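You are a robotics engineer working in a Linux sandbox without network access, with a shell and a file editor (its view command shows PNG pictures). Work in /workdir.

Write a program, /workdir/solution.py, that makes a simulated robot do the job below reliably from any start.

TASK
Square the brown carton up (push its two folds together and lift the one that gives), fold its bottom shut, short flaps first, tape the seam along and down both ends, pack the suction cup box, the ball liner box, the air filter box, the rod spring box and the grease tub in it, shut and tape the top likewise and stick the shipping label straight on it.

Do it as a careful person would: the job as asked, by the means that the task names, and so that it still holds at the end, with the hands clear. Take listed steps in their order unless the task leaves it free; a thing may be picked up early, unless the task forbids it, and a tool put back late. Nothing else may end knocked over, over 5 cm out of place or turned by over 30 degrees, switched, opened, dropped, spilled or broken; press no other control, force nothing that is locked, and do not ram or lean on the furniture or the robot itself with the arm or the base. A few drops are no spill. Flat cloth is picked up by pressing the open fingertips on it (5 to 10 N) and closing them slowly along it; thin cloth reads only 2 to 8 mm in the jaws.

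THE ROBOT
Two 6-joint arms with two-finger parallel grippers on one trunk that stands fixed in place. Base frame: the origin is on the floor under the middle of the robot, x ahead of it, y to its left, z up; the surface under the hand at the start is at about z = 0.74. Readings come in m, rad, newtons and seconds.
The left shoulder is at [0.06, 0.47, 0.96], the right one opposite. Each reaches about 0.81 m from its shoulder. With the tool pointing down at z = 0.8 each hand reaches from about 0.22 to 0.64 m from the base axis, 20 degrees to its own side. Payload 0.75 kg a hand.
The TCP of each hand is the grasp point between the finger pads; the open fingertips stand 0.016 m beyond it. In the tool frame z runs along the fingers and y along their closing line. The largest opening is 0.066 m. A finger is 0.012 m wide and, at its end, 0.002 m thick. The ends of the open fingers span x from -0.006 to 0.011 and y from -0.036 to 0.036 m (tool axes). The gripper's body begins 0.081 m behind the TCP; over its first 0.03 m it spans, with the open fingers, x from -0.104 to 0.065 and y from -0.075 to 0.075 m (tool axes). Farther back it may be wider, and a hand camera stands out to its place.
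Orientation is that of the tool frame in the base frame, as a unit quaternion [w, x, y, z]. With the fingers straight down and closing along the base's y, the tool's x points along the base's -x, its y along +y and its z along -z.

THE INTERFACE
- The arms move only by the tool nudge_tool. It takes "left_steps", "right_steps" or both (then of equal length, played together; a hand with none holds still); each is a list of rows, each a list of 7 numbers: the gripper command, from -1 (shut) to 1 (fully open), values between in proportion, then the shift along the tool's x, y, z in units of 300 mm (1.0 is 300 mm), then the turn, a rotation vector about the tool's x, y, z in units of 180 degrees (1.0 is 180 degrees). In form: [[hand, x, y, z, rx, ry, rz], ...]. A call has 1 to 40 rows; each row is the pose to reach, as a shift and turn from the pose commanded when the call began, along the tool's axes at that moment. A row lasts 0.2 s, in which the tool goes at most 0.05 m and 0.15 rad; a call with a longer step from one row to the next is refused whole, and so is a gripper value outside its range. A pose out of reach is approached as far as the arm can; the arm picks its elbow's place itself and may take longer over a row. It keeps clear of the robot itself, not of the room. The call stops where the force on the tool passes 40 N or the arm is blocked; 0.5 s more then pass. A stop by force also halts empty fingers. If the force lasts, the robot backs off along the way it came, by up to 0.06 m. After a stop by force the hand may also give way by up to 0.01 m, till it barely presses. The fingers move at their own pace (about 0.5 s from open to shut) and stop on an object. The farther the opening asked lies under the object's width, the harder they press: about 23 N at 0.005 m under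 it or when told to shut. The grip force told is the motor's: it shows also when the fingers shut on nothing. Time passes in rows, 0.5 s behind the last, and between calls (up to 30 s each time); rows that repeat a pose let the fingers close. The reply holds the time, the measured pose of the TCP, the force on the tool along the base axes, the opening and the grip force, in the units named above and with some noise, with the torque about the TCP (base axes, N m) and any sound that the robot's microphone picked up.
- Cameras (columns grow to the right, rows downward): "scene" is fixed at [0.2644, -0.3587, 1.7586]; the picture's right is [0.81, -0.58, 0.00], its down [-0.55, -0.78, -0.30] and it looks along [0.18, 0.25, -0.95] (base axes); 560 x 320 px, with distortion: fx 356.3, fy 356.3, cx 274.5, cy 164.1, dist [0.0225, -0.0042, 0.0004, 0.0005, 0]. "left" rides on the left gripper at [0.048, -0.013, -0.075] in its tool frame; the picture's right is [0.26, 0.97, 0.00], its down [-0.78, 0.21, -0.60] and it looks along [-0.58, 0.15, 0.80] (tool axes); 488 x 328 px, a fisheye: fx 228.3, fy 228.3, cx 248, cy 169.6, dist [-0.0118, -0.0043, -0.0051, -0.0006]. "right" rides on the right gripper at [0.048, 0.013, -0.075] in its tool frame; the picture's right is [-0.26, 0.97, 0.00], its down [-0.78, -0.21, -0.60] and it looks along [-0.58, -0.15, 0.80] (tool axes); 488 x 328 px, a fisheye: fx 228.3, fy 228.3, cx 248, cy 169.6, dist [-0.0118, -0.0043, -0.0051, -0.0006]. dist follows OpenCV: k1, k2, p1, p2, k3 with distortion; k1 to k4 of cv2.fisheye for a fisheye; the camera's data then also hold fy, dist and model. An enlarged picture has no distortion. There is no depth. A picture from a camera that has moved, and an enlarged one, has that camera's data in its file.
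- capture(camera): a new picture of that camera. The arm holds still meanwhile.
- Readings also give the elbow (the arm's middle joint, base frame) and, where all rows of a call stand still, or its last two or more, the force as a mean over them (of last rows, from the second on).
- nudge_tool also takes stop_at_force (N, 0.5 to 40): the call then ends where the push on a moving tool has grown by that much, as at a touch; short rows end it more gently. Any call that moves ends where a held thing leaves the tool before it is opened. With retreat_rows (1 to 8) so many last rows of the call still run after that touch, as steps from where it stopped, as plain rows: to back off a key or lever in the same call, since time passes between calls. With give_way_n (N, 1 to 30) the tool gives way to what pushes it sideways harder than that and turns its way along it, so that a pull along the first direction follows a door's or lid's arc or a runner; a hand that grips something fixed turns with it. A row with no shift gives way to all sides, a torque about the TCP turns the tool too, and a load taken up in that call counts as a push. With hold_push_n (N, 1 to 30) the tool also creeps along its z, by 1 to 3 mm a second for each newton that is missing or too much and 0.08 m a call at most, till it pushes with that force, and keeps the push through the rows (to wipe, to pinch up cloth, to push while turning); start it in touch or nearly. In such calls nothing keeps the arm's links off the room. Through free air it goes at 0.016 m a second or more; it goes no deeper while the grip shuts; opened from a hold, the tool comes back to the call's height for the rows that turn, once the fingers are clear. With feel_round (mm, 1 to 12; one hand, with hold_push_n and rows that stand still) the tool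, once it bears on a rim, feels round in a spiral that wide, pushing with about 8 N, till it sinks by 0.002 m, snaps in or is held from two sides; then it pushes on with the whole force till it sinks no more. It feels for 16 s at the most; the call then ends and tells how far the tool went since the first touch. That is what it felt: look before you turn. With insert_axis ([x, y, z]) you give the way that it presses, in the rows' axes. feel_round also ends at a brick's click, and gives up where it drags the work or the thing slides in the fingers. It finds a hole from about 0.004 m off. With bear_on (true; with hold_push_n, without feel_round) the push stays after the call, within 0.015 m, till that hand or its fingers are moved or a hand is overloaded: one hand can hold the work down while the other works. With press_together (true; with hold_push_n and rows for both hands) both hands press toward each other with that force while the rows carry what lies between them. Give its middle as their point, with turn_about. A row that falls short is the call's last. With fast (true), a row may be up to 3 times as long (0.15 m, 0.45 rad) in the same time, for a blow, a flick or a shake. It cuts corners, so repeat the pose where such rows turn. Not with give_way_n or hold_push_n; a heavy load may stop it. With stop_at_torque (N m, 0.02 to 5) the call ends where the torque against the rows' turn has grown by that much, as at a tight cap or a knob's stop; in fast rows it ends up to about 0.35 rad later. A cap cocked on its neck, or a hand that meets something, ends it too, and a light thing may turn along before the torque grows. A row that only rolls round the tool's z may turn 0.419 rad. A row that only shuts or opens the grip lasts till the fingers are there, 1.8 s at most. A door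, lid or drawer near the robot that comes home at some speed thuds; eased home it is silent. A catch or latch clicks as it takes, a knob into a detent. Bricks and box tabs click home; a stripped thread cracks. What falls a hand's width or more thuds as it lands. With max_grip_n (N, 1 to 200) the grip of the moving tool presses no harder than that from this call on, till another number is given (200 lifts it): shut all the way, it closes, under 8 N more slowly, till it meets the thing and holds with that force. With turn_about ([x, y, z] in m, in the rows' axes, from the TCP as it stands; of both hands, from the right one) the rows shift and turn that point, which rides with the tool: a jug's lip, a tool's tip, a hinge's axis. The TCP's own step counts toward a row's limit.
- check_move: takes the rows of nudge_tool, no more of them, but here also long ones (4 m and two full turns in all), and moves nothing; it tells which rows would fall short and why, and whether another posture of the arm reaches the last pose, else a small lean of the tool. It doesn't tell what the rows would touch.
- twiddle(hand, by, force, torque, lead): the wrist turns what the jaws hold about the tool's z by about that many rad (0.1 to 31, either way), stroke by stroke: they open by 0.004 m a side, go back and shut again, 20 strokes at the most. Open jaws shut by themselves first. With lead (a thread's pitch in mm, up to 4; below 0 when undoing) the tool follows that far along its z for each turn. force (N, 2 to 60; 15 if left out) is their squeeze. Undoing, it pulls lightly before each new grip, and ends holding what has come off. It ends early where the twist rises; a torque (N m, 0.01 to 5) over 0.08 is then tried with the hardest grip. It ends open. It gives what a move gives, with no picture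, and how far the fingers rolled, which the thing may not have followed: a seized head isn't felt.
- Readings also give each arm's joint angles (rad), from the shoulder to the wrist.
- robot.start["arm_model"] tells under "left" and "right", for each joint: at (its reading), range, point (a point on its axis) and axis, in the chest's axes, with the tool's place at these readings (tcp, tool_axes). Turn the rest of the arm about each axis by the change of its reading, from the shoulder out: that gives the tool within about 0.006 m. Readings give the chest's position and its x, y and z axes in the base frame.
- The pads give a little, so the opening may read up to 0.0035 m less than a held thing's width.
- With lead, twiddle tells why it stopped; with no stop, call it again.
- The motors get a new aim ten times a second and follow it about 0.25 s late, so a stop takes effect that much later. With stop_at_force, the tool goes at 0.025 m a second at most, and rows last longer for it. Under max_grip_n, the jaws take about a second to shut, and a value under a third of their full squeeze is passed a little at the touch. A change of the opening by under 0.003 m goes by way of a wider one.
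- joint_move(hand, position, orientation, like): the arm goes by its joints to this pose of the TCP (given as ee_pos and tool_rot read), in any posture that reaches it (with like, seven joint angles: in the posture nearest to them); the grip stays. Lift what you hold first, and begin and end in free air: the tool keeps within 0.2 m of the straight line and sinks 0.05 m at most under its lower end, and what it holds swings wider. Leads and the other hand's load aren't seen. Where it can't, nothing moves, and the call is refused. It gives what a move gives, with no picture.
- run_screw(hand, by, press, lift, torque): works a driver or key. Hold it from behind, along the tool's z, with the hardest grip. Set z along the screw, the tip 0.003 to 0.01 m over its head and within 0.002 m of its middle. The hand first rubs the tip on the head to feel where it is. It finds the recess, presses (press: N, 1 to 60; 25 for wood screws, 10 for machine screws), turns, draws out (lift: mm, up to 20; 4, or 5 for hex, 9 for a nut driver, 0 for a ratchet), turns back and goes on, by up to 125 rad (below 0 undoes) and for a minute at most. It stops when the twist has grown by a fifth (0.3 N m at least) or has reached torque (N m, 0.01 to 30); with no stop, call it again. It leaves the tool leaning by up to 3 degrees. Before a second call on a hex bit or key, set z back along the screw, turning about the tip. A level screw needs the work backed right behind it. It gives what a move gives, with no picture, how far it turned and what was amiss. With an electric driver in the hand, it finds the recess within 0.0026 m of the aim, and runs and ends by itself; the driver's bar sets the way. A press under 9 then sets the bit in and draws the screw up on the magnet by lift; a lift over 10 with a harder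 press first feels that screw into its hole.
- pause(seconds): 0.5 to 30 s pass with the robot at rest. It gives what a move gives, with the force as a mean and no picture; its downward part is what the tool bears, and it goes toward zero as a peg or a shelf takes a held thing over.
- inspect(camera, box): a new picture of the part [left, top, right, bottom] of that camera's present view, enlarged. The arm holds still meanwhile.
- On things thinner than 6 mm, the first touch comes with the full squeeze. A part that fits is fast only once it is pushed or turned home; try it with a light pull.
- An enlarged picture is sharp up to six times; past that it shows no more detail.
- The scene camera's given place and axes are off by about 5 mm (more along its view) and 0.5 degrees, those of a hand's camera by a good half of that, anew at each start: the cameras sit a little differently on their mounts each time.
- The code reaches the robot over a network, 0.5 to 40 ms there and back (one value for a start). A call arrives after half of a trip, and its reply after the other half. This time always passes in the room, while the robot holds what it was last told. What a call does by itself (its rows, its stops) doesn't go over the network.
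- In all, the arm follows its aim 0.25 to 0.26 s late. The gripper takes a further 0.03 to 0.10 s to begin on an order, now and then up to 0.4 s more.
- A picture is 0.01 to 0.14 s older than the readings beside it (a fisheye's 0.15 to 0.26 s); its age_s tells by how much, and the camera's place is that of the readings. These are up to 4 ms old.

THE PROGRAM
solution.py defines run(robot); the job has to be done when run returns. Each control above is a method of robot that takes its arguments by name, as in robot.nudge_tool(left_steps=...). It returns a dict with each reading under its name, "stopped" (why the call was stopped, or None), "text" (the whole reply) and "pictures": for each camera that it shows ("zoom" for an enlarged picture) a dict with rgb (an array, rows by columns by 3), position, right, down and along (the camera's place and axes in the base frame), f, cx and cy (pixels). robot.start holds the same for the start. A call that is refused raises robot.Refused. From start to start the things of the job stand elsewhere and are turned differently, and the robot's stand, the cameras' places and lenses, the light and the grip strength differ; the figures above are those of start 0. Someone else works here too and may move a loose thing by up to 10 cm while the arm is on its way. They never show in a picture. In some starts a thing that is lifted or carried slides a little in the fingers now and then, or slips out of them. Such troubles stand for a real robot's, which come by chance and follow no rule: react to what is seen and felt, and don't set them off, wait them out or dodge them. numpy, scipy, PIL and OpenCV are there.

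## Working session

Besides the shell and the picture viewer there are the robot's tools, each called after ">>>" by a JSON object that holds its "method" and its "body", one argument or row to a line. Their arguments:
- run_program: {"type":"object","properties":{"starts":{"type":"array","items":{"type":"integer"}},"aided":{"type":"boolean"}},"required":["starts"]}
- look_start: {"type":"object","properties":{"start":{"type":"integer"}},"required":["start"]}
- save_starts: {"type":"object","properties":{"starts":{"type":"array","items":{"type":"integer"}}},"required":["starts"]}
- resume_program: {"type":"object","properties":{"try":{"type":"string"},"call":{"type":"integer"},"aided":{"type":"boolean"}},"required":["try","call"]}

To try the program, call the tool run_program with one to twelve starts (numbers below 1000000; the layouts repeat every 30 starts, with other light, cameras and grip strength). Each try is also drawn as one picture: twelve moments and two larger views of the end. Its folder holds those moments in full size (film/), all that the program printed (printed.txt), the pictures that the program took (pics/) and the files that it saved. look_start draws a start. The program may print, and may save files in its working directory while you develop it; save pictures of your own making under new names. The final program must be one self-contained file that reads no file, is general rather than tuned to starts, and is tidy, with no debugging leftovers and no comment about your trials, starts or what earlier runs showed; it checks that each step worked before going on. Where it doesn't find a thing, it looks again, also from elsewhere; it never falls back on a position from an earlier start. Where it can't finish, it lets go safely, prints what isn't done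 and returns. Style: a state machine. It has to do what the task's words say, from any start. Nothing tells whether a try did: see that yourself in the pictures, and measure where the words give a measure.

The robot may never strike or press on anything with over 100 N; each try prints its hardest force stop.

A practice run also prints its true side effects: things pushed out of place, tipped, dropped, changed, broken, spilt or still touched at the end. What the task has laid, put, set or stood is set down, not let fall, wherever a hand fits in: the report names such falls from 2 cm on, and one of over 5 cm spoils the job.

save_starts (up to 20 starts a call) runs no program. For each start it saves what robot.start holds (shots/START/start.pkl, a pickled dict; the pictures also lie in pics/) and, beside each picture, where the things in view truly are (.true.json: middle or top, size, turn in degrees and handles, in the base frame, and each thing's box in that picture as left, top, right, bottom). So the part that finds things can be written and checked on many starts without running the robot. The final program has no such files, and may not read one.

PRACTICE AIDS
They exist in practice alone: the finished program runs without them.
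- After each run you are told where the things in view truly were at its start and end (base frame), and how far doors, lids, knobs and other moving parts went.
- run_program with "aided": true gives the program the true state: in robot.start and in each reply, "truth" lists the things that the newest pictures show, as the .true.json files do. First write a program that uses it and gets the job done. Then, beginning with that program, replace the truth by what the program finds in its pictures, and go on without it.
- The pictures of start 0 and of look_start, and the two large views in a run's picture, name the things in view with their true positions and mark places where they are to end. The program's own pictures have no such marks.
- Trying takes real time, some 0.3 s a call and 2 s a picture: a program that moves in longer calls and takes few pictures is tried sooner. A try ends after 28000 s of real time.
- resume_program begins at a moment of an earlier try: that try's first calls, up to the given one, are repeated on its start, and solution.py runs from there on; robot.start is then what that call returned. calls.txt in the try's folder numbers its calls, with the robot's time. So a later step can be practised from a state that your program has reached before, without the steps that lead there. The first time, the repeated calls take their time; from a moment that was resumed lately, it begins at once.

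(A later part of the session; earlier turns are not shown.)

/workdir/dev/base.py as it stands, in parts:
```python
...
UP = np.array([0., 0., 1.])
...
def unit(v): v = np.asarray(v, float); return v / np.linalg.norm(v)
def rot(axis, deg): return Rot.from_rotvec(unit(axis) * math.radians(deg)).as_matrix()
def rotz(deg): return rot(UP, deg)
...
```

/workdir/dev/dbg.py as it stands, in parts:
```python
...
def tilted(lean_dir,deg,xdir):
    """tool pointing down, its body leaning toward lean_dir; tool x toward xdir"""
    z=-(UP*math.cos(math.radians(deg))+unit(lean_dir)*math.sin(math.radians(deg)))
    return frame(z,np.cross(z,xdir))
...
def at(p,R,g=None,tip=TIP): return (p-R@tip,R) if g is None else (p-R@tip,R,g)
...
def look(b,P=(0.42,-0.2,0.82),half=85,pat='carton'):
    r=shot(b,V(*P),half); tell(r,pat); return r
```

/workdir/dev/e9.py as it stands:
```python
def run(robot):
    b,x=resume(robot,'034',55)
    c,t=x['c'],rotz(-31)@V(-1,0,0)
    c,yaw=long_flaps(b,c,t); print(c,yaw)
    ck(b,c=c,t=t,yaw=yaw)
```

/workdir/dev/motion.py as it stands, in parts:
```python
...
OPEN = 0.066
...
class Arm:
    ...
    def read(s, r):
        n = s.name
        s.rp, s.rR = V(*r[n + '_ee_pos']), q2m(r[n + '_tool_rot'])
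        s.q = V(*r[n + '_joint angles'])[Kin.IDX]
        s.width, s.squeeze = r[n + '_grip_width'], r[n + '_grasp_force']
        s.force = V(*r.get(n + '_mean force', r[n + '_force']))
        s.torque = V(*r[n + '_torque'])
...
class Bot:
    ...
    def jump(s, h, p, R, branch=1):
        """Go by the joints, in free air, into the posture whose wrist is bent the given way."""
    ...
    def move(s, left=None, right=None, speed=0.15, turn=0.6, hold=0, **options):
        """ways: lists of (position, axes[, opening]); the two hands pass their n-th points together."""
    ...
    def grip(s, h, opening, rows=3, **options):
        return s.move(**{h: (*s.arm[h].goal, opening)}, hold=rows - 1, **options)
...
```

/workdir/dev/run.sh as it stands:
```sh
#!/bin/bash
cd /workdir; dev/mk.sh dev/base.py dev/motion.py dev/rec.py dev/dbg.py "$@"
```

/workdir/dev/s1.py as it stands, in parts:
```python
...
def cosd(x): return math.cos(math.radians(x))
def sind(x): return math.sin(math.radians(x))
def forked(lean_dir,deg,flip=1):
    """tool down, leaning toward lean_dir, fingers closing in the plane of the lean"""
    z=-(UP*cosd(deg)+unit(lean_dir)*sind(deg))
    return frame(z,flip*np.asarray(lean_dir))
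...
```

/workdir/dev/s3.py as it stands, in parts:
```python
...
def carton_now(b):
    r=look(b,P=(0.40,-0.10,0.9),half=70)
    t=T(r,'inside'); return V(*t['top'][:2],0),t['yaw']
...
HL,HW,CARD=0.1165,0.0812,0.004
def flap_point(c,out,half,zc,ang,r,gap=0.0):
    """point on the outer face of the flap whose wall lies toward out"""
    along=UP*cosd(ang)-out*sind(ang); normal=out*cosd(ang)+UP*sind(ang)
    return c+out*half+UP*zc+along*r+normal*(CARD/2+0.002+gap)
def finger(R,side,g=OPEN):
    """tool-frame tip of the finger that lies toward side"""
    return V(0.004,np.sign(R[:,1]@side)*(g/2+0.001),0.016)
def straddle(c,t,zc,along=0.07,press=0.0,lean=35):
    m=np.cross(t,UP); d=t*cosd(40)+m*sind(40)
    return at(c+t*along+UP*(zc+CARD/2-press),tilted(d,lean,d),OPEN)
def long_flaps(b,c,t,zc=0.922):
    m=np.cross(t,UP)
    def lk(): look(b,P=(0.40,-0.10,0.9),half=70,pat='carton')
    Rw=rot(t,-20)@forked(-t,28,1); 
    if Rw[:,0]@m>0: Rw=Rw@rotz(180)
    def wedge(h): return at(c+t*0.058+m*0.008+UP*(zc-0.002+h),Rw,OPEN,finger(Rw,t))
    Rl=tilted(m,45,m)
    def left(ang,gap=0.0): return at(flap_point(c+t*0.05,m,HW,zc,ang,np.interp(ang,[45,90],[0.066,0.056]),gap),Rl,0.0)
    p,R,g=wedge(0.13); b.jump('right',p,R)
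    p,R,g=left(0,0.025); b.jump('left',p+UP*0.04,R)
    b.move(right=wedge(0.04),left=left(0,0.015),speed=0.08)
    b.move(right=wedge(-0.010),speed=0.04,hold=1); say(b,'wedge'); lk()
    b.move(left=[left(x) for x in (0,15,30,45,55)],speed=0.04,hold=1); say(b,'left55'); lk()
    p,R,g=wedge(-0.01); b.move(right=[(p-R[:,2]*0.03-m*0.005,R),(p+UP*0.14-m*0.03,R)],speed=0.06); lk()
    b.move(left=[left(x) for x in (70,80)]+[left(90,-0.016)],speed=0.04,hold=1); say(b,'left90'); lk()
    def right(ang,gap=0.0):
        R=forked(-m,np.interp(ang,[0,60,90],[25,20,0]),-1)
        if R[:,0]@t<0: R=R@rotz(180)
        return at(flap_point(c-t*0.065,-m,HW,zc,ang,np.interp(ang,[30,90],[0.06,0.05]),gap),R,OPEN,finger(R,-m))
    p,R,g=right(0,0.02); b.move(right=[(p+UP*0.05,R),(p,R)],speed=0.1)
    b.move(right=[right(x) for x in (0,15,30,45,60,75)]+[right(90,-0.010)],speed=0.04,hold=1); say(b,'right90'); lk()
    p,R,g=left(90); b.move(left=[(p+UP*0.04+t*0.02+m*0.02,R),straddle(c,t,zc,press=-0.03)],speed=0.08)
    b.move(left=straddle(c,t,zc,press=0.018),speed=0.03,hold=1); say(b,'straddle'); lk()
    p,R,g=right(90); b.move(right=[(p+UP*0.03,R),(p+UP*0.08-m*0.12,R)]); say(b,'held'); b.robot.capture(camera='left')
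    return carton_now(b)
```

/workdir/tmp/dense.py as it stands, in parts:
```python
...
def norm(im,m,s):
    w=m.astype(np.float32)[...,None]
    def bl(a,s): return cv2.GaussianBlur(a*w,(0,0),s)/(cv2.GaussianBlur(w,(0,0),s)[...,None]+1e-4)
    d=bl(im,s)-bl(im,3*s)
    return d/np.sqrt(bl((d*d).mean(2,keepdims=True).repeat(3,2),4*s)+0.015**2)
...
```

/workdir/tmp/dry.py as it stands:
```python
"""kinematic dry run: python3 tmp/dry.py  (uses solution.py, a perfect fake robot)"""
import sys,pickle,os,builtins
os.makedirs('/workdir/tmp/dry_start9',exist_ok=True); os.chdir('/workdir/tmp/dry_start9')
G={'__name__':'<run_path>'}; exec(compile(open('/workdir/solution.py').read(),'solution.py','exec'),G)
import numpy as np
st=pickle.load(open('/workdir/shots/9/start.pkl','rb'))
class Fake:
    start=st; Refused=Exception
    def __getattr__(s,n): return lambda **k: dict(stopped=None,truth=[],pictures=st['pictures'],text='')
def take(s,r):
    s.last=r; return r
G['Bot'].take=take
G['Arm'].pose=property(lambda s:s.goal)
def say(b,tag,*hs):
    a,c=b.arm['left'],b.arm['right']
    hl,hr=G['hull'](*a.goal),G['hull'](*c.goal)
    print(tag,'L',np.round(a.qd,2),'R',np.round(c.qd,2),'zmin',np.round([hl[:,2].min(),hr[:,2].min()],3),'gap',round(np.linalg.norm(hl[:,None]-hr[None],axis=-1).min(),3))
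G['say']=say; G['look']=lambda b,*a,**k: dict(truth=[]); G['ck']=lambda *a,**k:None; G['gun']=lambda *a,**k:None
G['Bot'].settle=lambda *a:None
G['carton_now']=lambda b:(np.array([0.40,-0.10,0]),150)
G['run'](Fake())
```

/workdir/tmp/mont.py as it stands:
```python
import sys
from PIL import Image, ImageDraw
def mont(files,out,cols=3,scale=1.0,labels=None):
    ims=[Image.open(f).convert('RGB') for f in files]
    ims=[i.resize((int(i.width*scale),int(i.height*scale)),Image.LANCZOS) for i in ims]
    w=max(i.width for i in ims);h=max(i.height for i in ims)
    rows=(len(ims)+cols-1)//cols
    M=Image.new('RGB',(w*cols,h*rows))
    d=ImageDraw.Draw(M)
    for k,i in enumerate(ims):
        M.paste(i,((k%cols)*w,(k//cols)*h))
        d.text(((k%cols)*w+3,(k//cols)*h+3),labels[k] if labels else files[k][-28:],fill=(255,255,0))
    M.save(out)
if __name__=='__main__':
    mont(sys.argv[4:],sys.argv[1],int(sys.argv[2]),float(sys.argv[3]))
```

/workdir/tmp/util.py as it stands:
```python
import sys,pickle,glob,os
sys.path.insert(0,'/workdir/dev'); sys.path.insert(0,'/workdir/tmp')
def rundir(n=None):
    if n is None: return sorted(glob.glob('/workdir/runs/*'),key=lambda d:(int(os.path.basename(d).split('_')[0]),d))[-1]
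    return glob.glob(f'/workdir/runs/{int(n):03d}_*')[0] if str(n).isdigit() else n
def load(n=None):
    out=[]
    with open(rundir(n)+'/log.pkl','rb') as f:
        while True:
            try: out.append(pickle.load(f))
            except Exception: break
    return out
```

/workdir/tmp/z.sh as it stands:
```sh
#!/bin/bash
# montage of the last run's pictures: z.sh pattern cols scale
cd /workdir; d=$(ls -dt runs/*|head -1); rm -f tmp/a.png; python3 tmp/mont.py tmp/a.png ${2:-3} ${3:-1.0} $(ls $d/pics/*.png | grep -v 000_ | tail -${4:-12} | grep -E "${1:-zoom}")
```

View /workdir/tmp/a.png

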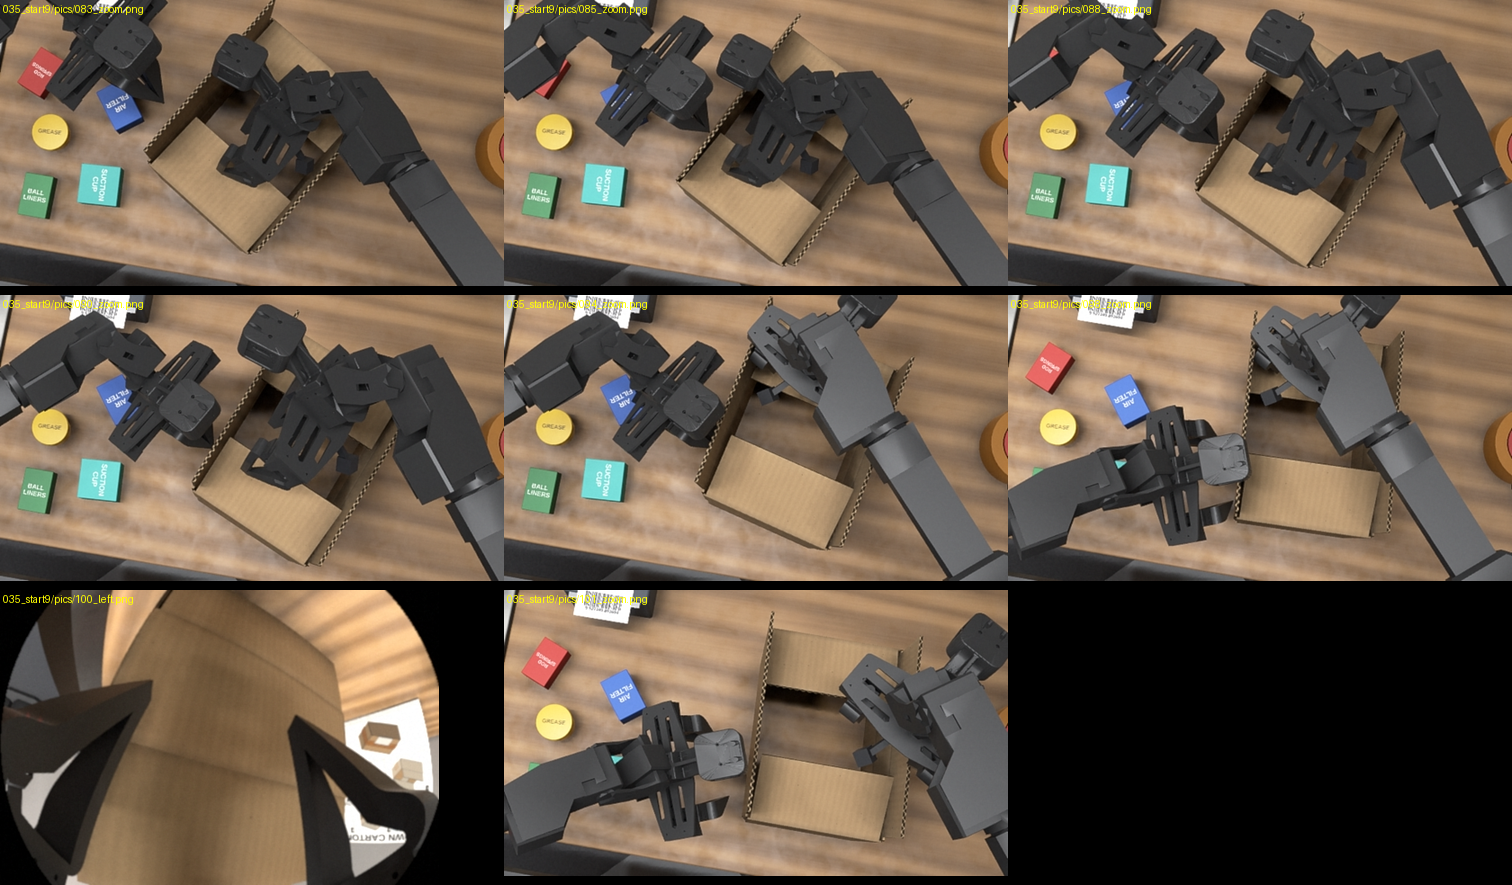

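```bash
cd /workdir
cat > tmp/cloud.py <<'E'
import numpy as np
def _box(x,y,z,d=6):
    ax=[np.linspace(a,b,max(2,int(abs(b-a)/d)+1)) for a,b in (x,y,z)]
    P=np.stack(np.meshgrid(*ax,indexing='ij'),-1)
    m=np.ones(P.shape[:3],bool); m[1:-1,1:-1,1:-1]=False
    return P[m]
_BODY=np.vstack([_box((-19,19),(-75,75),(-72,-100)),_box((19,62),(-26,26),(-70,-92)),_box((-115,-60),(-25,25),(-92,-140)),_box((-60,-19),(-15,15),(-85,-115)),
   _box((-30,30),(-32,32),(-100,-230))])
def cloud(p,R,g):
    F=[]
    for s in np.linspace(0,1,12):
        for x in np.linspace(-20*s,8+21*s,5):
            for y in (6*s,2+22*s):
                for k in (1,-1): F.append((x,k*(g*500+y),16-61*s))
    for k in (1,-1): F+=list(_box((-20,29),(k*(g*500+6),k*(g*500+24)),(-45,-72)))
    return p+np.vstack([_BODY,F])/1000@R.T
E
python3 - <<'E'
s=open('/workdir/tmp/dry.py').read()
s=s.replace("hl,hr=G['hull'](*a.goal),G['hull'](*c.goal)","hl,hr=cloud(*a.goal,a.grip),cloud(*c.goal,c.grip)")
s=s.replace("round(np.linalg.norm(hl[:,None]-hr[None],axis=-1).min(),3)","round(cKDTree(hl).query(hr)[0].min(),3)")
s=s.replace("import numpy as np","import numpy as np\nsys.path.insert(0,'/workdir/tmp')\nfrom cloud import cloud\nfrom scipy.spatial import cKDTree")
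open('/workdir/tmp/dry.py','w').write(s)
s=open('/workdir/dev/s3.py').read()
s=s[:s.index('def long_flaps')]
s+='''def long_flaps(b,c,t,zc=0.922):
    m=np.cross(t,UP)
    def lk(): look(b,P=(0.40,-0.10,0.9),half=70,pat='carton')
    Rw=rot(t,-20)@forked(-t,28,1); 
    if Rw[:,0]@m>0: Rw=Rw@rotz(180)
    def wedge(h): return at(c+t*0.055+m*0.008+UP*(zc-0.002+h),Rw,OPEN,finger(Rw,t))
    hinge=c+m*HW+UP*zc
    Rl=tilted(t,45,t)
    def left(ang,g,back=0.0,press=0.0):
        Q=rot(t,-ang)
        return at(hinge+Q@(t*0.08+UP*0.032-Rl[:,2]*back)-UP*press,Q@Rl,g)
    p,R,g=wedge(0.13); b.jump('right',p,R)
    p,R,g=left(0,0.04,0.09); b.jump('left',p,R)
    b.move(right=wedge(0.04),left=left(0,0.04,0.07),speed=0.08)
    b.move(right=wedge(-0.010),left=left(0,0.04),speed=0.04,hold=1); say(b,'wedge')
    b.grip('left',0,4); say(b,'pinch','left')
    for angs in ((0,10,20,30),(40,50,60)):
        b.move(left=[left(x,0,0,0.005) for x in angs],speed=0.04,turn=0.35,hold=1); say(b,f'left{angs[-1]}'); print(b.arm['left'].torque); lk()
    p,R,g=wedge(-0.01); b.move(right=[(p-R[:,2]*0.03-m*0.005,R),(p+UP*0.13-m*0.03-t*0.03,R)],speed=0.06); say(b,'out'); lk()
    def right(ang,lean,gap=0.0):
        R=forked(-m,lean,-1)
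        if R[:,0]@t<0: R=R@rotz(180)
        return at(flap_point(c-t*0.05,-m,HW,zc,ang,np.interp(ang,[30,90],[0.06,0.05]),gap),R,OPEN,finger(R,-m))
    p,R,g=right(0,35,0.02); b.move(right=[(p+UP*0.06,R),(p,R)],speed=0.1); say(b,'beside')
    b.move(right=[right(x,np.interp(x,[0,90],[35,50])) for x in (0,15,30,45,60,75)]+[right(90,50,-0.006)],speed=0.04,hold=1); say(b,'right90'); lk()
    b.move(right=right(90,25,-0.008),turn=0.3,hold=1); say(b,'rolled'); lk()
    b.move(left=left(60,0.02),hold=1); b.move(left=[(lambda k:(k[0]+t*0.06,k[1],0.02))(left(60,0.02,0.02))],speed=0.05); say(b,'let go'); lk()
    b.move(right=right(90,0,-0.010),turn=0.3,hold=1); say(b,'level'); lk()
    b.move(left=[straddle(c,t,zc,press=-0.06,along=0.12),straddle(c,t,zc,press=-0.02)],speed=0.08)
    b.move(left=straddle(c,t,zc,press=0.018),speed=0.03,hold=1); say(b,'straddle'); lk()
    p,R,g=right(90,0); b.move(right=[(p+UP*0.03,R),(p+UP*0.08-m*0.12,R)]); say(b,'held'); b.robot.capture(camera='left')
    return carton_now(b)
'''
open('/workdir/dev/s3.py','w').write(s)
E
dev/run.sh dev/s1.py dev/s2.py dev/s3.py dev/e9.py; python3 tmp/dry.py
```

```text
built
wedge L [ 1.11  0.31  1.66 -0.74  0.6   1.08] R [ 0.65  0.53  1.43  0.65  1.15 -0.73] zmin [0.951 0.878] gap 0.057
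pinch L [ 1.11  0.31  1.66 -0.74  0.6   1.08] R [ 0.65  0.53  1.43  0.65  1.15 -0.73] zmin [0.951 0.878] gap 0.074
left30 L [ 1.28  0.53  1.42 -1.01  1.06  0.98] R [ 0.65  0.53  1.43  0.65  1.15 -0.73] zmin [0.941 0.878] gap 0.052
[-0.05  0.01 -0.04]
left60 L [ 1.37  0.79  1.19 -1.24  1.41  0.76] R [ 0.65  0.53  1.43  0.65  1.15 -0.73] zmin [0.894 0.878] gap 0.039
[-0.05  0.01 -0.04]
out L [ 1.37  0.79  1.19 -1.24  1.41  0.76] R [ 0.57  0.38  1.23  0.59  1.48 -0.59] zmin [0.894 1.008] gap 0.063
beside L [ 1.37  0.79  1.19 -1.24  1.41  0.76] R [ 0.54 -0.05  1.91  0.4   0.77  0.87] zmin [0.894 0.981] gap 0.089
right90 L [ 1.37  0.79  1.19 -1.24  1.41  0.76] R [0.58 0.15 2.   1.11 0.38 0.18] zmin [0.894 0.919] gap 0.064
rolled L [ 1.37  0.79  1.19 -1.24  1.41  0.76] R [0.66 0.31 1.6  0.21 0.83 1.09] zmin [0.894 0.918] gap 0.065
let go L [ 1.5   0.65  1.41 -1.2   1.49  0.88] R [0.66 0.31 1.6  0.21 0.83 1.09] zmin [0.906 0.918] gap 0.141
level L [ 1.5   0.65  1.41 -1.2   1.49  0.88] R [ 0.73  0.62  1.07 -0.    1.45  1.27] zmin [0.906 0.916] gap 0.151
straddle L [ 1.05  0.53  1.4   0.19  0.62 -0.31] R [ 0.73  0.62  1.07 -0.    1.45  1.27] zmin [0.904 0.916] gap 0.041
held L [ 1.05  0.53  1.4   0.19  0.62 -0.31] R [0.64 0.17 1.48 0.   1.49 1.18] zmin [0.904 1.006] gap 0.076
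[ 0.4 -0.1  0. ] 150
```

>>> {"method": "resume_program", "body": {
  "try": "034_start9",
  "call": 55,
  "aided": true
}}

```text
start 9: the program ran to its end; ended at 122 s after 28 calls; force stops 1, the hardest at 41 N; side effects: none; picture: runs/036_start9/film.png
truly, at the start (base frame, m): suction cup box middle [0.324, 0.103, 0.76], turned -176.0 degrees; brown carton inside top [0.365, -0.095, 0.823], turned -90.0 degrees; ball liner box middle [0.295, 0.19, 0.755], turned -90.0 degrees; air filter box middle [0.44, 0.096, 0.76], turned 127.0 degrees; rod spring box middle [0.471, 0.218, 0.754], turned 67.0 degrees; grease tub middle [0.386, 0.185, 0.759], turned -86.0 degrees; shipping label middle [0.59, 0.14, 0.815], turned -90.0 degrees; brown carton front bottom flap middle [0.319, -0.095, 0.742], turned to 0.0 degrees (shut 90.0, open 0.0); brown carton left bottom flap middle [0.323, -0.06, 0.748], turned to 0.0 degrees (shut 90.0, open 0.0); brown carton back bottom flap middle [0.319, -0.255, 0.751], turned to 0.0 degrees (shut 90.0, open 0.0); brown carton left wall middle [0.41, -0.06, 0.748], turned to 2.0 degrees (shut 90.0, open 0.0); brown carton back wall middle [0.41, -0.255, 0.751], turned to 178.0 degrees (shut 90.0, open 0.0); brown carton left top flap middle [0.497, -0.06, 0.748], turned to 0.0 degrees (shut 90.0, open 0.0); brown carton front top flap middle [0.501, -0.095, 0.742], turned to 0.0 degrees (shut 90.0, open 0.0); brown carton back top flap middle [0.501, -0.255, 0.751], turned to 0.0 degrees (shut 90.0, open 0.0); folded teal t-shirt middle [0.386, 0.41, 0.791], turned -90.0 degrees
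truly, at the end (base frame, m): brown carton middle [0.415, -0.222, 0.871], turned -7.0 degrees; suction cup box middle [0.324, 0.103, 0.76], turned -176.0 degrees; brown carton inside top [0.425, -0.141, 0.916], turned -7.0 degrees; ball liner box middle [0.295, 0.19, 0.755], turned -90.0 degrees; air filter box middle [0.44, 0.096, 0.76], turned 127.0 degrees; rod spring box middle [0.471, 0.218, 0.754], turned 67.0 degrees; grease tub middle [0.386, 0.185, 0.759], turned -86.0 degrees; shipping label middle [0.59, 0.14, 0.815], turned -90.0 degrees; brown carton front bottom flap middle [0.415, -0.223, 0.963], turned to -1.3 degrees (shut 90.0, open 0.0); brown carton left bottom flap middle [0.352, -0.133, 0.924], turned to 81.1 degrees (shut 90.0, open 0.0); brown carton back bottom flap middle [0.439, -0.081, 0.957], turned to 30.6 degrees (shut 90.0, open 0.0); brown carton left wall middle [0.312, -0.126, 0.871], turned to 87.6 degrees (shut 90.0, open 0.0); brown carton back wall middle [0.442, -0.06, 0.871], turned to 92.4 degrees (shut 90.0, open 0.0); brown carton right bottom flap middle [0.504, -0.149, 0.919], turned to 88.3 degrees (shut 90.0, open 0.0); brown carton left top flap middle [0.312, -0.126, 0.784], turned to -0.0 degrees (shut 90.0, open 0.0); brown carton right wall middle [0.544, -0.156, 0.871], turned to 87.6 degrees (shut 90.0, open 0.0)
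truly, parts that move: brown carton front bottom flap turns from 90 (shut) to 0 (open) degrees: 0 at the start, -4.9 to 1.4 on the way, -1.3 at the end; brown carton left bottom flap turns from 90 (shut) to 0 (open) degrees: 0 at the start, 0 to 97.9 on the way, 81.1 at the end; brown carton back bottom flap turns from 90 (shut) to 0 (open) degrees: 0 at the start, -0.7 to 56.3 on the way, 30.6 at the end; brown carton left wall turns from 90 (shut) to 0 (open) degrees: 2 at the start, 2 to 88.2 on the way, 87.6 at the end; brown carton back wall turns from 90 (shut) to 0 (open) degrees: 178 at the start, 91.8 to 178 on the way, 92.4 at the end; brown carton left top flap turns from 90 (shut) to 0 (open) degrees: 0 at the start, 0 to 0 on the way, -0 at the end; brown carton front top flap turns from 90 (shut) to 0 (open) degrees: 0 at the start, 0 to 9.5 on the way, 9.5 at the end; brown carton back top flap turns from 90 (shut) to 0 (open) degrees: 0 at the start, 0 to 0.5 on the way, 0.4 at the end
 c front bottom flap -4; c left bottom flap 86; c left top flap -0; c left wall 88; c right bottom flap 89; c right wall 88
#71 rolled l p [ 0.37  -0.001  0.951] err [22.6 17.2 11.4] [-2.2 -0.6  4.3] F [3. 8. 7.] w 0.0026 
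#71 rolled r p [ 0.452 -0.145  0.95 ] err [  7.1 -12.3   2.6] [-0.4 -0.3 -1.2] F [ -7. -11.   4.] w 0.066 
    c [0.411, -0.149, 0.871] y-22.0 t89; c back bottom flap 56; c back wall 92; c front bottom flap -5; c left bottom flap 86; c left top flap -0; c left wall 88; c right bottom flap 89; c right wall 88
#74 let go l p [0.279 0.009 0.951] err [ 1.2 -0.5 -1. ] [0.3 0.1 0.1] F [ 1. -8. -2.] w 0.0196 
#74 let go r p [ 0.446 -0.134  0.948] err [ 1.2 -1.3  1.2] [-0.1 -0.2 -0.1] F [-3. -3.  0.] w 0.066 
    c [0.393, -0.139, 0.871] y-1.0 t90; c back bottom flap 30; c back wall 92; c front bottom flap -1; c front top flap 1; c left bottom flap 81; c left wall 88; c right bottom flap 88; c right wall 88
#76 level l p [0.279 0.01  0.951] err [ 1.1  0.1 -0.9] [0.1 0.  0.2] F [ 1. -8. -2.] w 0.0197 
#76 level r p [ 0.451 -0.126  0.935] err [ 0.9 -1.5  3.1] [ 0.2 -0.5 -0.1] F [-6. -6. -0.] w 0.0659 
    c [0.393, -0.139, 0.871] y-2.0 t90; c back bottom flap 30; c back wall 92; c front bottom flap -1; c front top flap 1; c left bottom flap 81; c left wall 88; c right bottom flap 90; c right wall 88
#79 straddle l p [ 0.327 -0.07   0.993] err [-0.7 -0.2 -0. ] [-0.1  0.1  0. ] F [-3.  5.  2.] w 0.0659 stopped in row 7 (left hand): the force on the tool passed its limit at 41 N (the readings are from after the stop); the commanded pose is now the measured one
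#79 straddle r p [ 0.485 -0.172  0.934] err [ 35.7 -47.1   2.3] [-2.1 -1.8 -3.7] F [-1. -2.  1.] w 0.066 stopped in row 7 (left hand): the force on the tool passed its limit at 41 N (the readings are from after the stop); the commanded pose is now the measured one
    c [0.43, -0.186, 0.871] y4.0 t90; c back bottom flap 37; c back wall 92; c front bottom flap 1; c front top flap 10; c left bottom flap 83; c left wall 88; c right bottom flap 91; c right wall 88
#81 held l p [ 0.327 -0.07   0.993] err [-0.6 -0.2  0.1] [-0.1  0.1  0. ] F [-2.  3. -1.] w 0.066 
#81 held r p [ 0.414 -0.267  1.027] err [ 26.  -39.3   5.3] [-1.9 -1.7 -3.5] F [6. 3. 1.] w 0.066 
    c [0.415, -0.222, 0.871] y-7.0 t90; c back bottom flap 31; c back wall 92; c front bottom flap -1; c left bottom flap 81; c left top flap -0; c left wall 88; c right bottom flap 88; c right wall 88
[ 0.425 -0.141  0.   ] -7.0
CHECKPOINT 83
```

```bash
cd /workdir && cut -c1-260 $(ls -dt runs/*|head -1)/printed.txt | head -24; tmp/z.sh "zoom|right|left" 3 0.9 10
```

```text
#60 wedge l p [0.367 0.016 0.968] err [-1.  -0.5 -0.4] [0.  0.1 0.1] F [-2.  5.  1.] w 0.04 
#60 wedge r p [ 0.393 -0.077  0.916] err [-0.7  2.   5.9] [ 0.8 -0.2  0.2] F [-1.  2.  5.] w 0.066 
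#61 pinch l p [0.367 0.015 0.968] err [-1.1 -1.2 -0.2] [-0.3  0.2  0. ] F [-3.  6.  0.] w 0.0025 
#62 left30 l p [ 0.358 -0.003  0.964] err [2.  0.6 6.7] [-1.2 -0.   0.6] F [-1.  6.  3.] w 0.0027 
#62 left30 r p [ 0.393 -0.078  0.914] err [-0.3  1.5  4.5] [ 0.9 -0.3  0.1] F [0. 1. 4.] w 0.066 
[-0.48  0.18 -0.05]
    c [0.366, -0.17, 0.871] y-31.0 t90; c back bottom flap 26; c back top flap 0; c back wall 92; c front bottom flap -0; c left bottom flap 97; c left wall 88; c right bottom flap 97; c right wall 88
#64 left60 l p [ 0.349 -0.018  0.952] err [ 1.4  0.5 11.7] [-3.7  0.1  1.2] F [-1.  9.  6.] w 0.0027 
#64 left60 r p [ 0.393 -0.078  0.914] err [0.  1.1 4.3] [ 0.9 -0.3 -0. ] F [-1. -2.  8.] w 0.066 
[-1.51  1.38 -0.36]
    c [0.366, -0.17, 0.871] y-31.0 t89; c back bottom flap 54; c back top flap 0; c back wall 92; c front bottom flap -1; c left bottom flap 98; c left wall 88; c right bottom flap 98; c right wall 88
#66 out l p [ 0.346 -0.021  0.953] err [-1.1 -3.  13.3] [-2.  -0.9 -0.2] F [-0.  2.  5.] w 0.003 
#66 out r p [ 0.404 -0.119  1.037] err [-0.   1.5 -2.3] [-0.2  0.3  0.3] F [ 0.  1. -4.] w 0.066 
    c [0.369, -0.175, 0.876] y-30.0 t89; c back bottom flap 54; c back top flap 0; c back wall 92; c front bottom flap -5; c left bottom flap 86; c left top flap -0; c left wall 88; c right bottom flap 89
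#68 beside l p [ 0.346 -0.021  0.953] err [-1.  -3.1 13.2] [-2.1 -0.8 -0.2] F [-1.  2.  5.] w 0.0027 
#68 beside r p [ 0.404 -0.202  1.015] err [ 0.4 -1.4  0.2] [-0.3 -0.1 -0. ] F [0. 1. 2.] w 0.066 
#69 right90 l p [0.371 0.001 0.951] err [23.3 18.8 11.1] [-2.2 -0.5  4.7] F [ 0. 12.  7.] w 0.0026 
#69 right90 r p [ 0.445 -0.155  0.957] err [  7.8 -10.1   0.9] [-0.6 -0.5 -1.1] F [ -3. -11.   8.] w 0.066 
    c [0.412, -0.147, 0.871] y-22.0 t89; c back bottom flap 56; c back wall 92; c front bottom flap -4; c left bottom flap 86; c left top flap -0; c left wall 88; c right bottom flap 89; c right wall 88
#71 rolled l p [ 0.37  -0.001  0.951] err [22.6 17.2 11.4] [-2.2 -0.6  4.3] F [3. 8. 7.] w 0.0026 
#71 rolled r p [ 0.452 -0.145  0.95 ] err [  7.1 -12.3   2.6] [-0.4 -0.3 -1.2] F [ -7. -11.   4.] w 0.066 
    c [0.411, -0.149, 0.871] y-22.0 t89; c back bottom flap 56; c back wall 92; c front bottom flap -5; c left bottom flap 86; c left top flap -0; c left wall 88; c right bottom flap 89; c right wall 88
#74 let go l p [0.279 0.009 0.951] err [ 1.2 -0.5 -1. ] [0.3 0.1 0.1] F [ 1. -8. -2.] w 0.0196 
#74 let go r p [ 0.446 -0.134  0.948] err [ 1.2 -1.3  1.2] [-0.1 -0.2 -0.1] F [-3. -3.  0.] w 0.066 
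```

View /workdir/tmp/a.png

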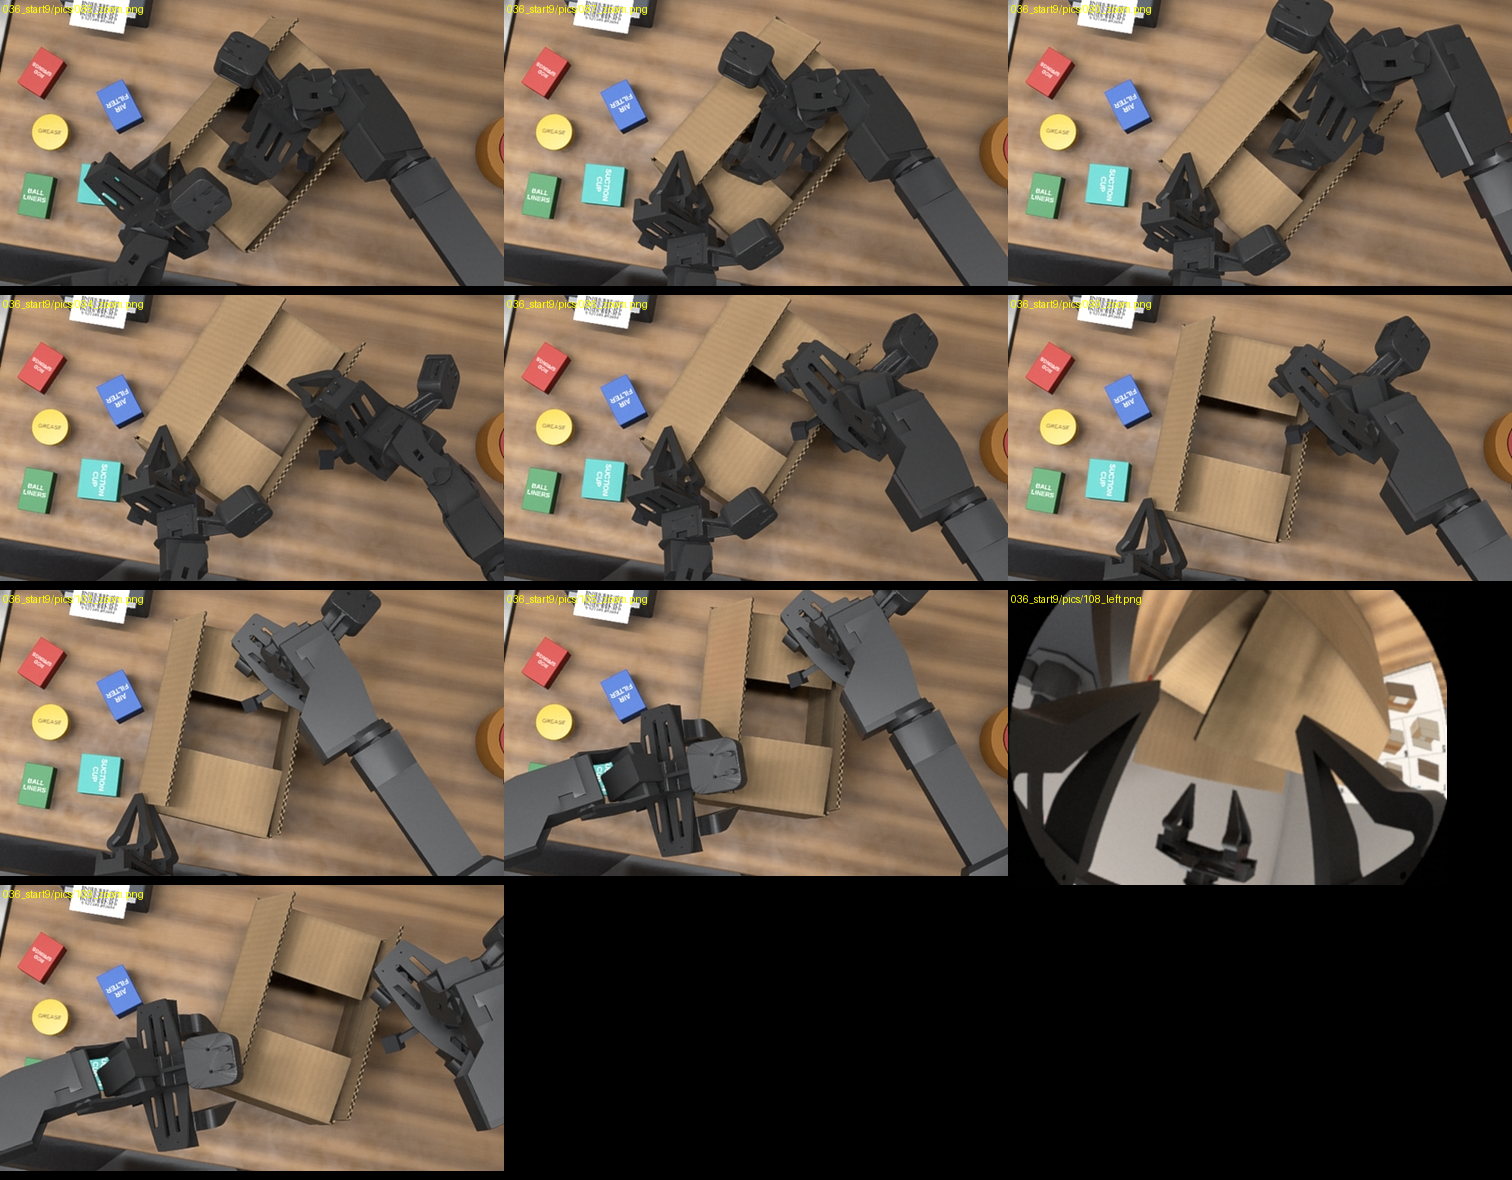

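```bash
cd /workdir && d=runs/036_start9/pics; python3 tmp/mont.py tmp/a.png 2 1.6 $d/090_zoom.png $d/094_zoom.png $d/096_zoom.png $d/099_zoom.png; python3 - <<'E'
import sys; sys.path.insert(0,'tmp')
from util import *
L=load(36)
for i,(n,k,r) in enumerate(L):
    if n=='inspect' and i+55 in (65,67,70):
        print(i+55)
        for t in sorted(r['truth'],key=lambda t:t['name']):
            if 'carton' in t['name']: print('  ',t['name'][13:],t.get('centre'),t.get('pivot'),t.get('axis'),t.get('now'))
E
```

```text
65
    [0.366, -0.17, 0.871] None None None
   back bottom flap [0.439, -0.062, 0.948] [0.456, -0.033, 0.924] [0.86, -0.51, 0.0] 53.7
   back top flap [0.457, -0.032, 0.782] [0.456, -0.032, 0.822] [-0.86, 0.51, 0.0] 0.4
   back wall [0.456, -0.033, 0.873] [0.554, -0.094, 0.873] [-0.01, -0.01, 1.0] 92.4
   front bottom flap [0.365, -0.171, 0.963] [0.366, -0.17, 0.922] [-0.86, 0.51, 0.0] -1.2
   inside None None None None
   left bottom flap [0.345, -0.064, 0.913] [0.311, -0.041, 0.919] [0.55, 0.83, 0.01] 97.9
   left wall [0.311, -0.041, 0.872] [0.357, 0.025, 0.873] [-0.01, -0.01, 1.0] 87.6
   right bottom flap [0.477, -0.14, 0.914] [0.511, -0.162, 0.919] [-0.55, -0.83, -0.01] 97.6
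   right wall [0.511, -0.161, 0.872] [0.466, -0.227, 0.871] [-0.01, -0.01, 1.0] 87.6
67
    [0.369, -0.175, 0.876] None None None
   back bottom flap [0.437, -0.065, 0.953] [0.455, -0.037, 0.93] [0.86, -0.51, 0.04] 54.4
   back top flap [0.461, -0.037, 0.788] [0.459, -0.037, 0.829] [-0.86, 0.51, -0.04] 0.4
   back wall [0.457, -0.037, 0.879] [0.555, -0.097, 0.884] [-0.04, 0.0, 1.0] 92.3
   front bottom flap [0.363, -0.177, 0.967] [0.367, -0.174, 0.926] [-0.86, 0.51, -0.04] -4.9
   inside None None None None
   left bottom flap [0.344, -0.068, 0.924] [0.31, -0.046, 0.919] [0.54, 0.84, 0.02] 85.9
   left top flap [0.316, -0.047, 0.785] [0.314, -0.047, 0.826] [-0.54, -0.84, -0.02] -0.0
   left wall [0.312, -0.047, 0.873] [0.357, 0.02, 0.874] [-0.04, 0.0, 1.0] 87.6
   right bottom flap [0.477, -0.143, 0.928] [0.511, -0.165, 0.929] [-0.54, -0.84, -0.02] 88.9
70
    [0.412, -0.147, 0.871] None None None
   back bottom flap [0.467, -0.031, 0.947] [0.48, 0.0, 0.925] [0.92, -0.38, 0.0] 56.3
   back wall [0.481, 0.001, 0.874] [0.586, -0.044, 0.874] [-0.01, -0.02, 1.0] 92.5
   front bottom flap [0.41, -0.152, 0.962] [0.412, -0.148, 0.922] [-0.92, 0.38, 0.0] -4.5
   inside None None None None
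   left bottom flap [0.375, -0.046, 0.922] [0.338, -0.029, 0.919] [0.42, 0.91, 0.02] 86.1
   left top flap [0.339, -0.027, 0.785] [0.339, -0.027, 0.826] [-0.42, -0.91, -0.02] -0.0
   left wall [0.338, -0.028, 0.873] [0.374, 0.044, 0.874] [-0.01, -0.02, 1.0] 87.6
   right bottom flap [0.517, -0.102, 0.92] [0.554, -0.119, 0.919] [-0.42, -0.91, -0.02] 88.9
   right wall [0.554, -0.118, 0.873] [0.519, -0.19, 0.871] [-0.01, -0.02, 1.0] 87.6
```

View /workdir/tmp/a.png

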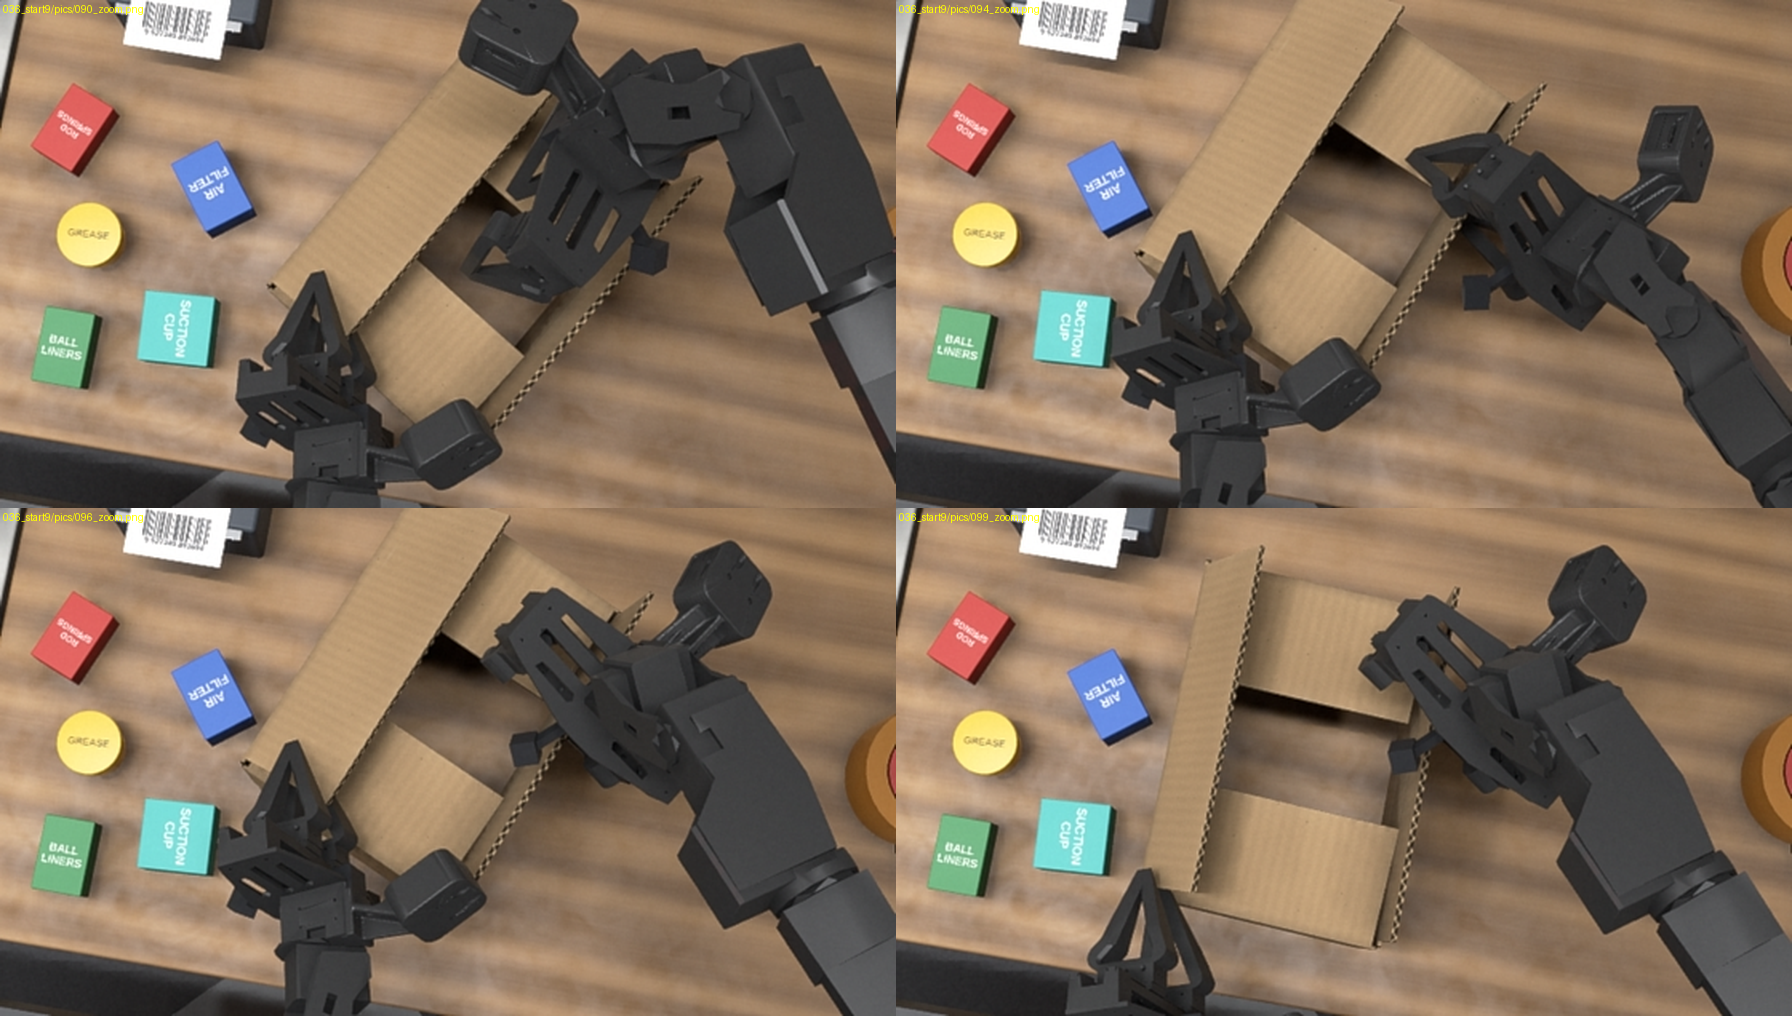

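```bash
cd /workdir
python3 - <<'E'
s=open('/workdir/dev/s3.py').read()
a=s.index("    for angs in ((0,10,20,30),(40,50,60)):")
s=s[:a]+'''    b.move(left=[left(x,0,0,0.005) for x in (0,10,20,30,40,50,58)],speed=0.04,turn=0.4,hold=1); say(b,f'left'); print(b.arm['left'].torque); lk()
    p,R,g=wedge(-0.01); way=unit(UP*0.88-t*0.47)
    b.move(right=[(p+way*0.12,R)],speed=0.07); say(b,'out')
    Rp=tilted(-m,10,-m)
    def press(ang,gap=0.0): return at(flap_point(c-t*0.045,m,HW,zc,ang,0.06,gap),Rp,0.0)
    p,R,g=press(55); b.move(right=[(p+UP*0.07,R,0.0),(p+UP*0.015,R)]); b.move(right=press(58,-0.003),speed=0.03,hold=1); say(b,'onto'); lk()
    b.move(left=left(58,0.02),hold=1); b.move(left=[(lambda k:(k[0]+t*0.06,k[1],0.02))(left(58,0.02,0.02))],speed=0.05); say(b,'let go'); lk()
    b.move(right=[press(x,-0.004) for x in (70,80,90)],speed=0.03,hold=3); say(b,'flat'); lk()
    b.move(right=press(90,-0.010),speed=0.03,hold=3); say(b,'flatter'); lk()
    Rh=tilted(t*cosd(40)+m*sind(40),40,t*cosd(40)+m*sind(40))
    def hold(h): return at(c+t*0.065+m*0.027+UP*(zc+0.002+h),Rh,0.0)
    b.move(left=[(lambda k:(k[0]+t*0.04,k[1],0.0))(hold(0.06)),hold(0.015)],speed=0.1); b.move(left=hold(-0.018),speed=0.03,hold=2); say(b,'hold')
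    def right(ang,lean,gap=0.0):
        R=forked(-m,lean,-1)
        if R[:,0]@t<0: R=R@rotz(180)
        return at(flap_point(c-t*0.03,-m,HW,zc,ang,np.interp(ang,[0,70],[0.072,0.052]),gap),R,OPEN,finger(R,-m))
    p,R,g=press(90); p2,R2,g=right(0,30,0.02)
    b.move(right=[(p+UP*0.10,R),(p2+UP*0.04,R2,OPEN),(p2,R2)],speed=0.1); say(b,'beside'); lk()
    b.move(right=[right(x,30) for x in (0,15,30,45)],speed=0.04,hold=1); say(b,'right45'); lk()
    b.move(right=[right(60,25),right(75,15,-0.003),right(90,0,-0.012)],speed=0.04,hold=2); say(b,'right90'); lk()
    p,R,g=hold(0.03); b.move(left=[(p,R),straddle(c,t,zc,press=-0.025)],speed=0.08,hold=2)
    b.move(left=straddle(c,t,zc,press=0.022),speed=0.03,hold=1); say(b,'straddle'); lk()
    p,R,g=right(90,0); b.move(right=[(p+UP*0.03,R),(p+UP*0.08-m*0.12,R)]); say(b,'held'); b.robot.capture(camera='left')
    return carton_now(b)
'''
open('/workdir/dev/s3.py','w').write(s)
E
dev/run.sh dev/s1.py dev/s2.py dev/s3.py dev/e9.py; python3 tmp/dry.py
```

```text
built
wedge L [ 1.11  0.31  1.66 -0.74  0.6   1.08] R [ 0.65  0.53  1.43  0.65  1.15 -0.73] zmin [0.951 0.878] gap 0.057
pinch L [ 1.11  0.31  1.66 -0.74  0.6   1.08] R [ 0.65  0.53  1.43  0.65  1.15 -0.73] zmin [0.951 0.878] gap 0.074
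left L [ 1.37  0.77  1.2  -1.23  1.39  0.78] R [ 0.65  0.53  1.43  0.65  1.15 -0.73] zmin [0.898 0.878] gap 0.04
[-0.05  0.01 -0.04]
out L [ 1.37  0.77  1.2  -1.23  1.39  0.78] R [ 0.55  0.54  1.06  0.59  1.5  -0.6 ] zmin [0.898 0.984] gap 0.091
onto L [ 1.37  0.77  1.2  -1.23  1.39  0.78] R [ 0.74  0.58  1.03  0.05  1.37 -0.3 ] zmin [0.898 0.954] gap 0.08
let go L [ 1.5   0.63  1.42 -1.19  1.47  0.9 ] R [ 0.74  0.58  1.03  0.05  1.37 -0.3 ] zmin [0.91  0.954] gap 0.14
flat L [ 1.5   0.63  1.42 -1.19  1.47  0.9 ] R [ 0.73  0.55  1.18  0.05  1.24 -0.31] zmin [0.91  0.921] gap 0.134
flatter L [ 1.5   0.63  1.42 -1.19  1.47  0.9 ] R [ 0.73  0.56  1.2   0.05  1.22 -0.31] zmin [0.91  0.915] gap 0.132
hold L [ 0.98  0.47  1.53  0.36  0.48 -0.52] R [ 0.73  0.56  1.2   0.05  1.22 -0.31] zmin [0.903 0.915] gap 0.028
beside L [ 0.98  0.47  1.53  0.36  0.48 -0.52] R [ 0.62 -0.04  1.83  0.26  0.88  1.04] zmin [0.903 0.993] gap 0.089
right45 L [ 0.98  0.47  1.53  0.36  0.48 -0.52] R [0.68 0.16 1.66 0.23 0.83 1.11] zmin [0.903 0.966] gap 0.045
right90 L [ 0.98  0.47  1.53  0.36  0.48 -0.52] R [ 0.76  0.61  1.11 -0.    1.43  1.3 ] zmin [0.903 0.914] gap 0.036
straddle L [ 1.05  0.53  1.4   0.19  0.61 -0.32] R [ 0.76  0.61  1.11 -0.    1.43  1.3 ] zmin [0.9   0.914] gap 0.026
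held L [ 1.05  0.53  1.4   0.19  0.61 -0.32] R [0.69 0.15 1.51 0.   1.48 1.23] zmin [0.9   1.006] gap 0.06
[ 0.4 -0.1  0. ] 150
```

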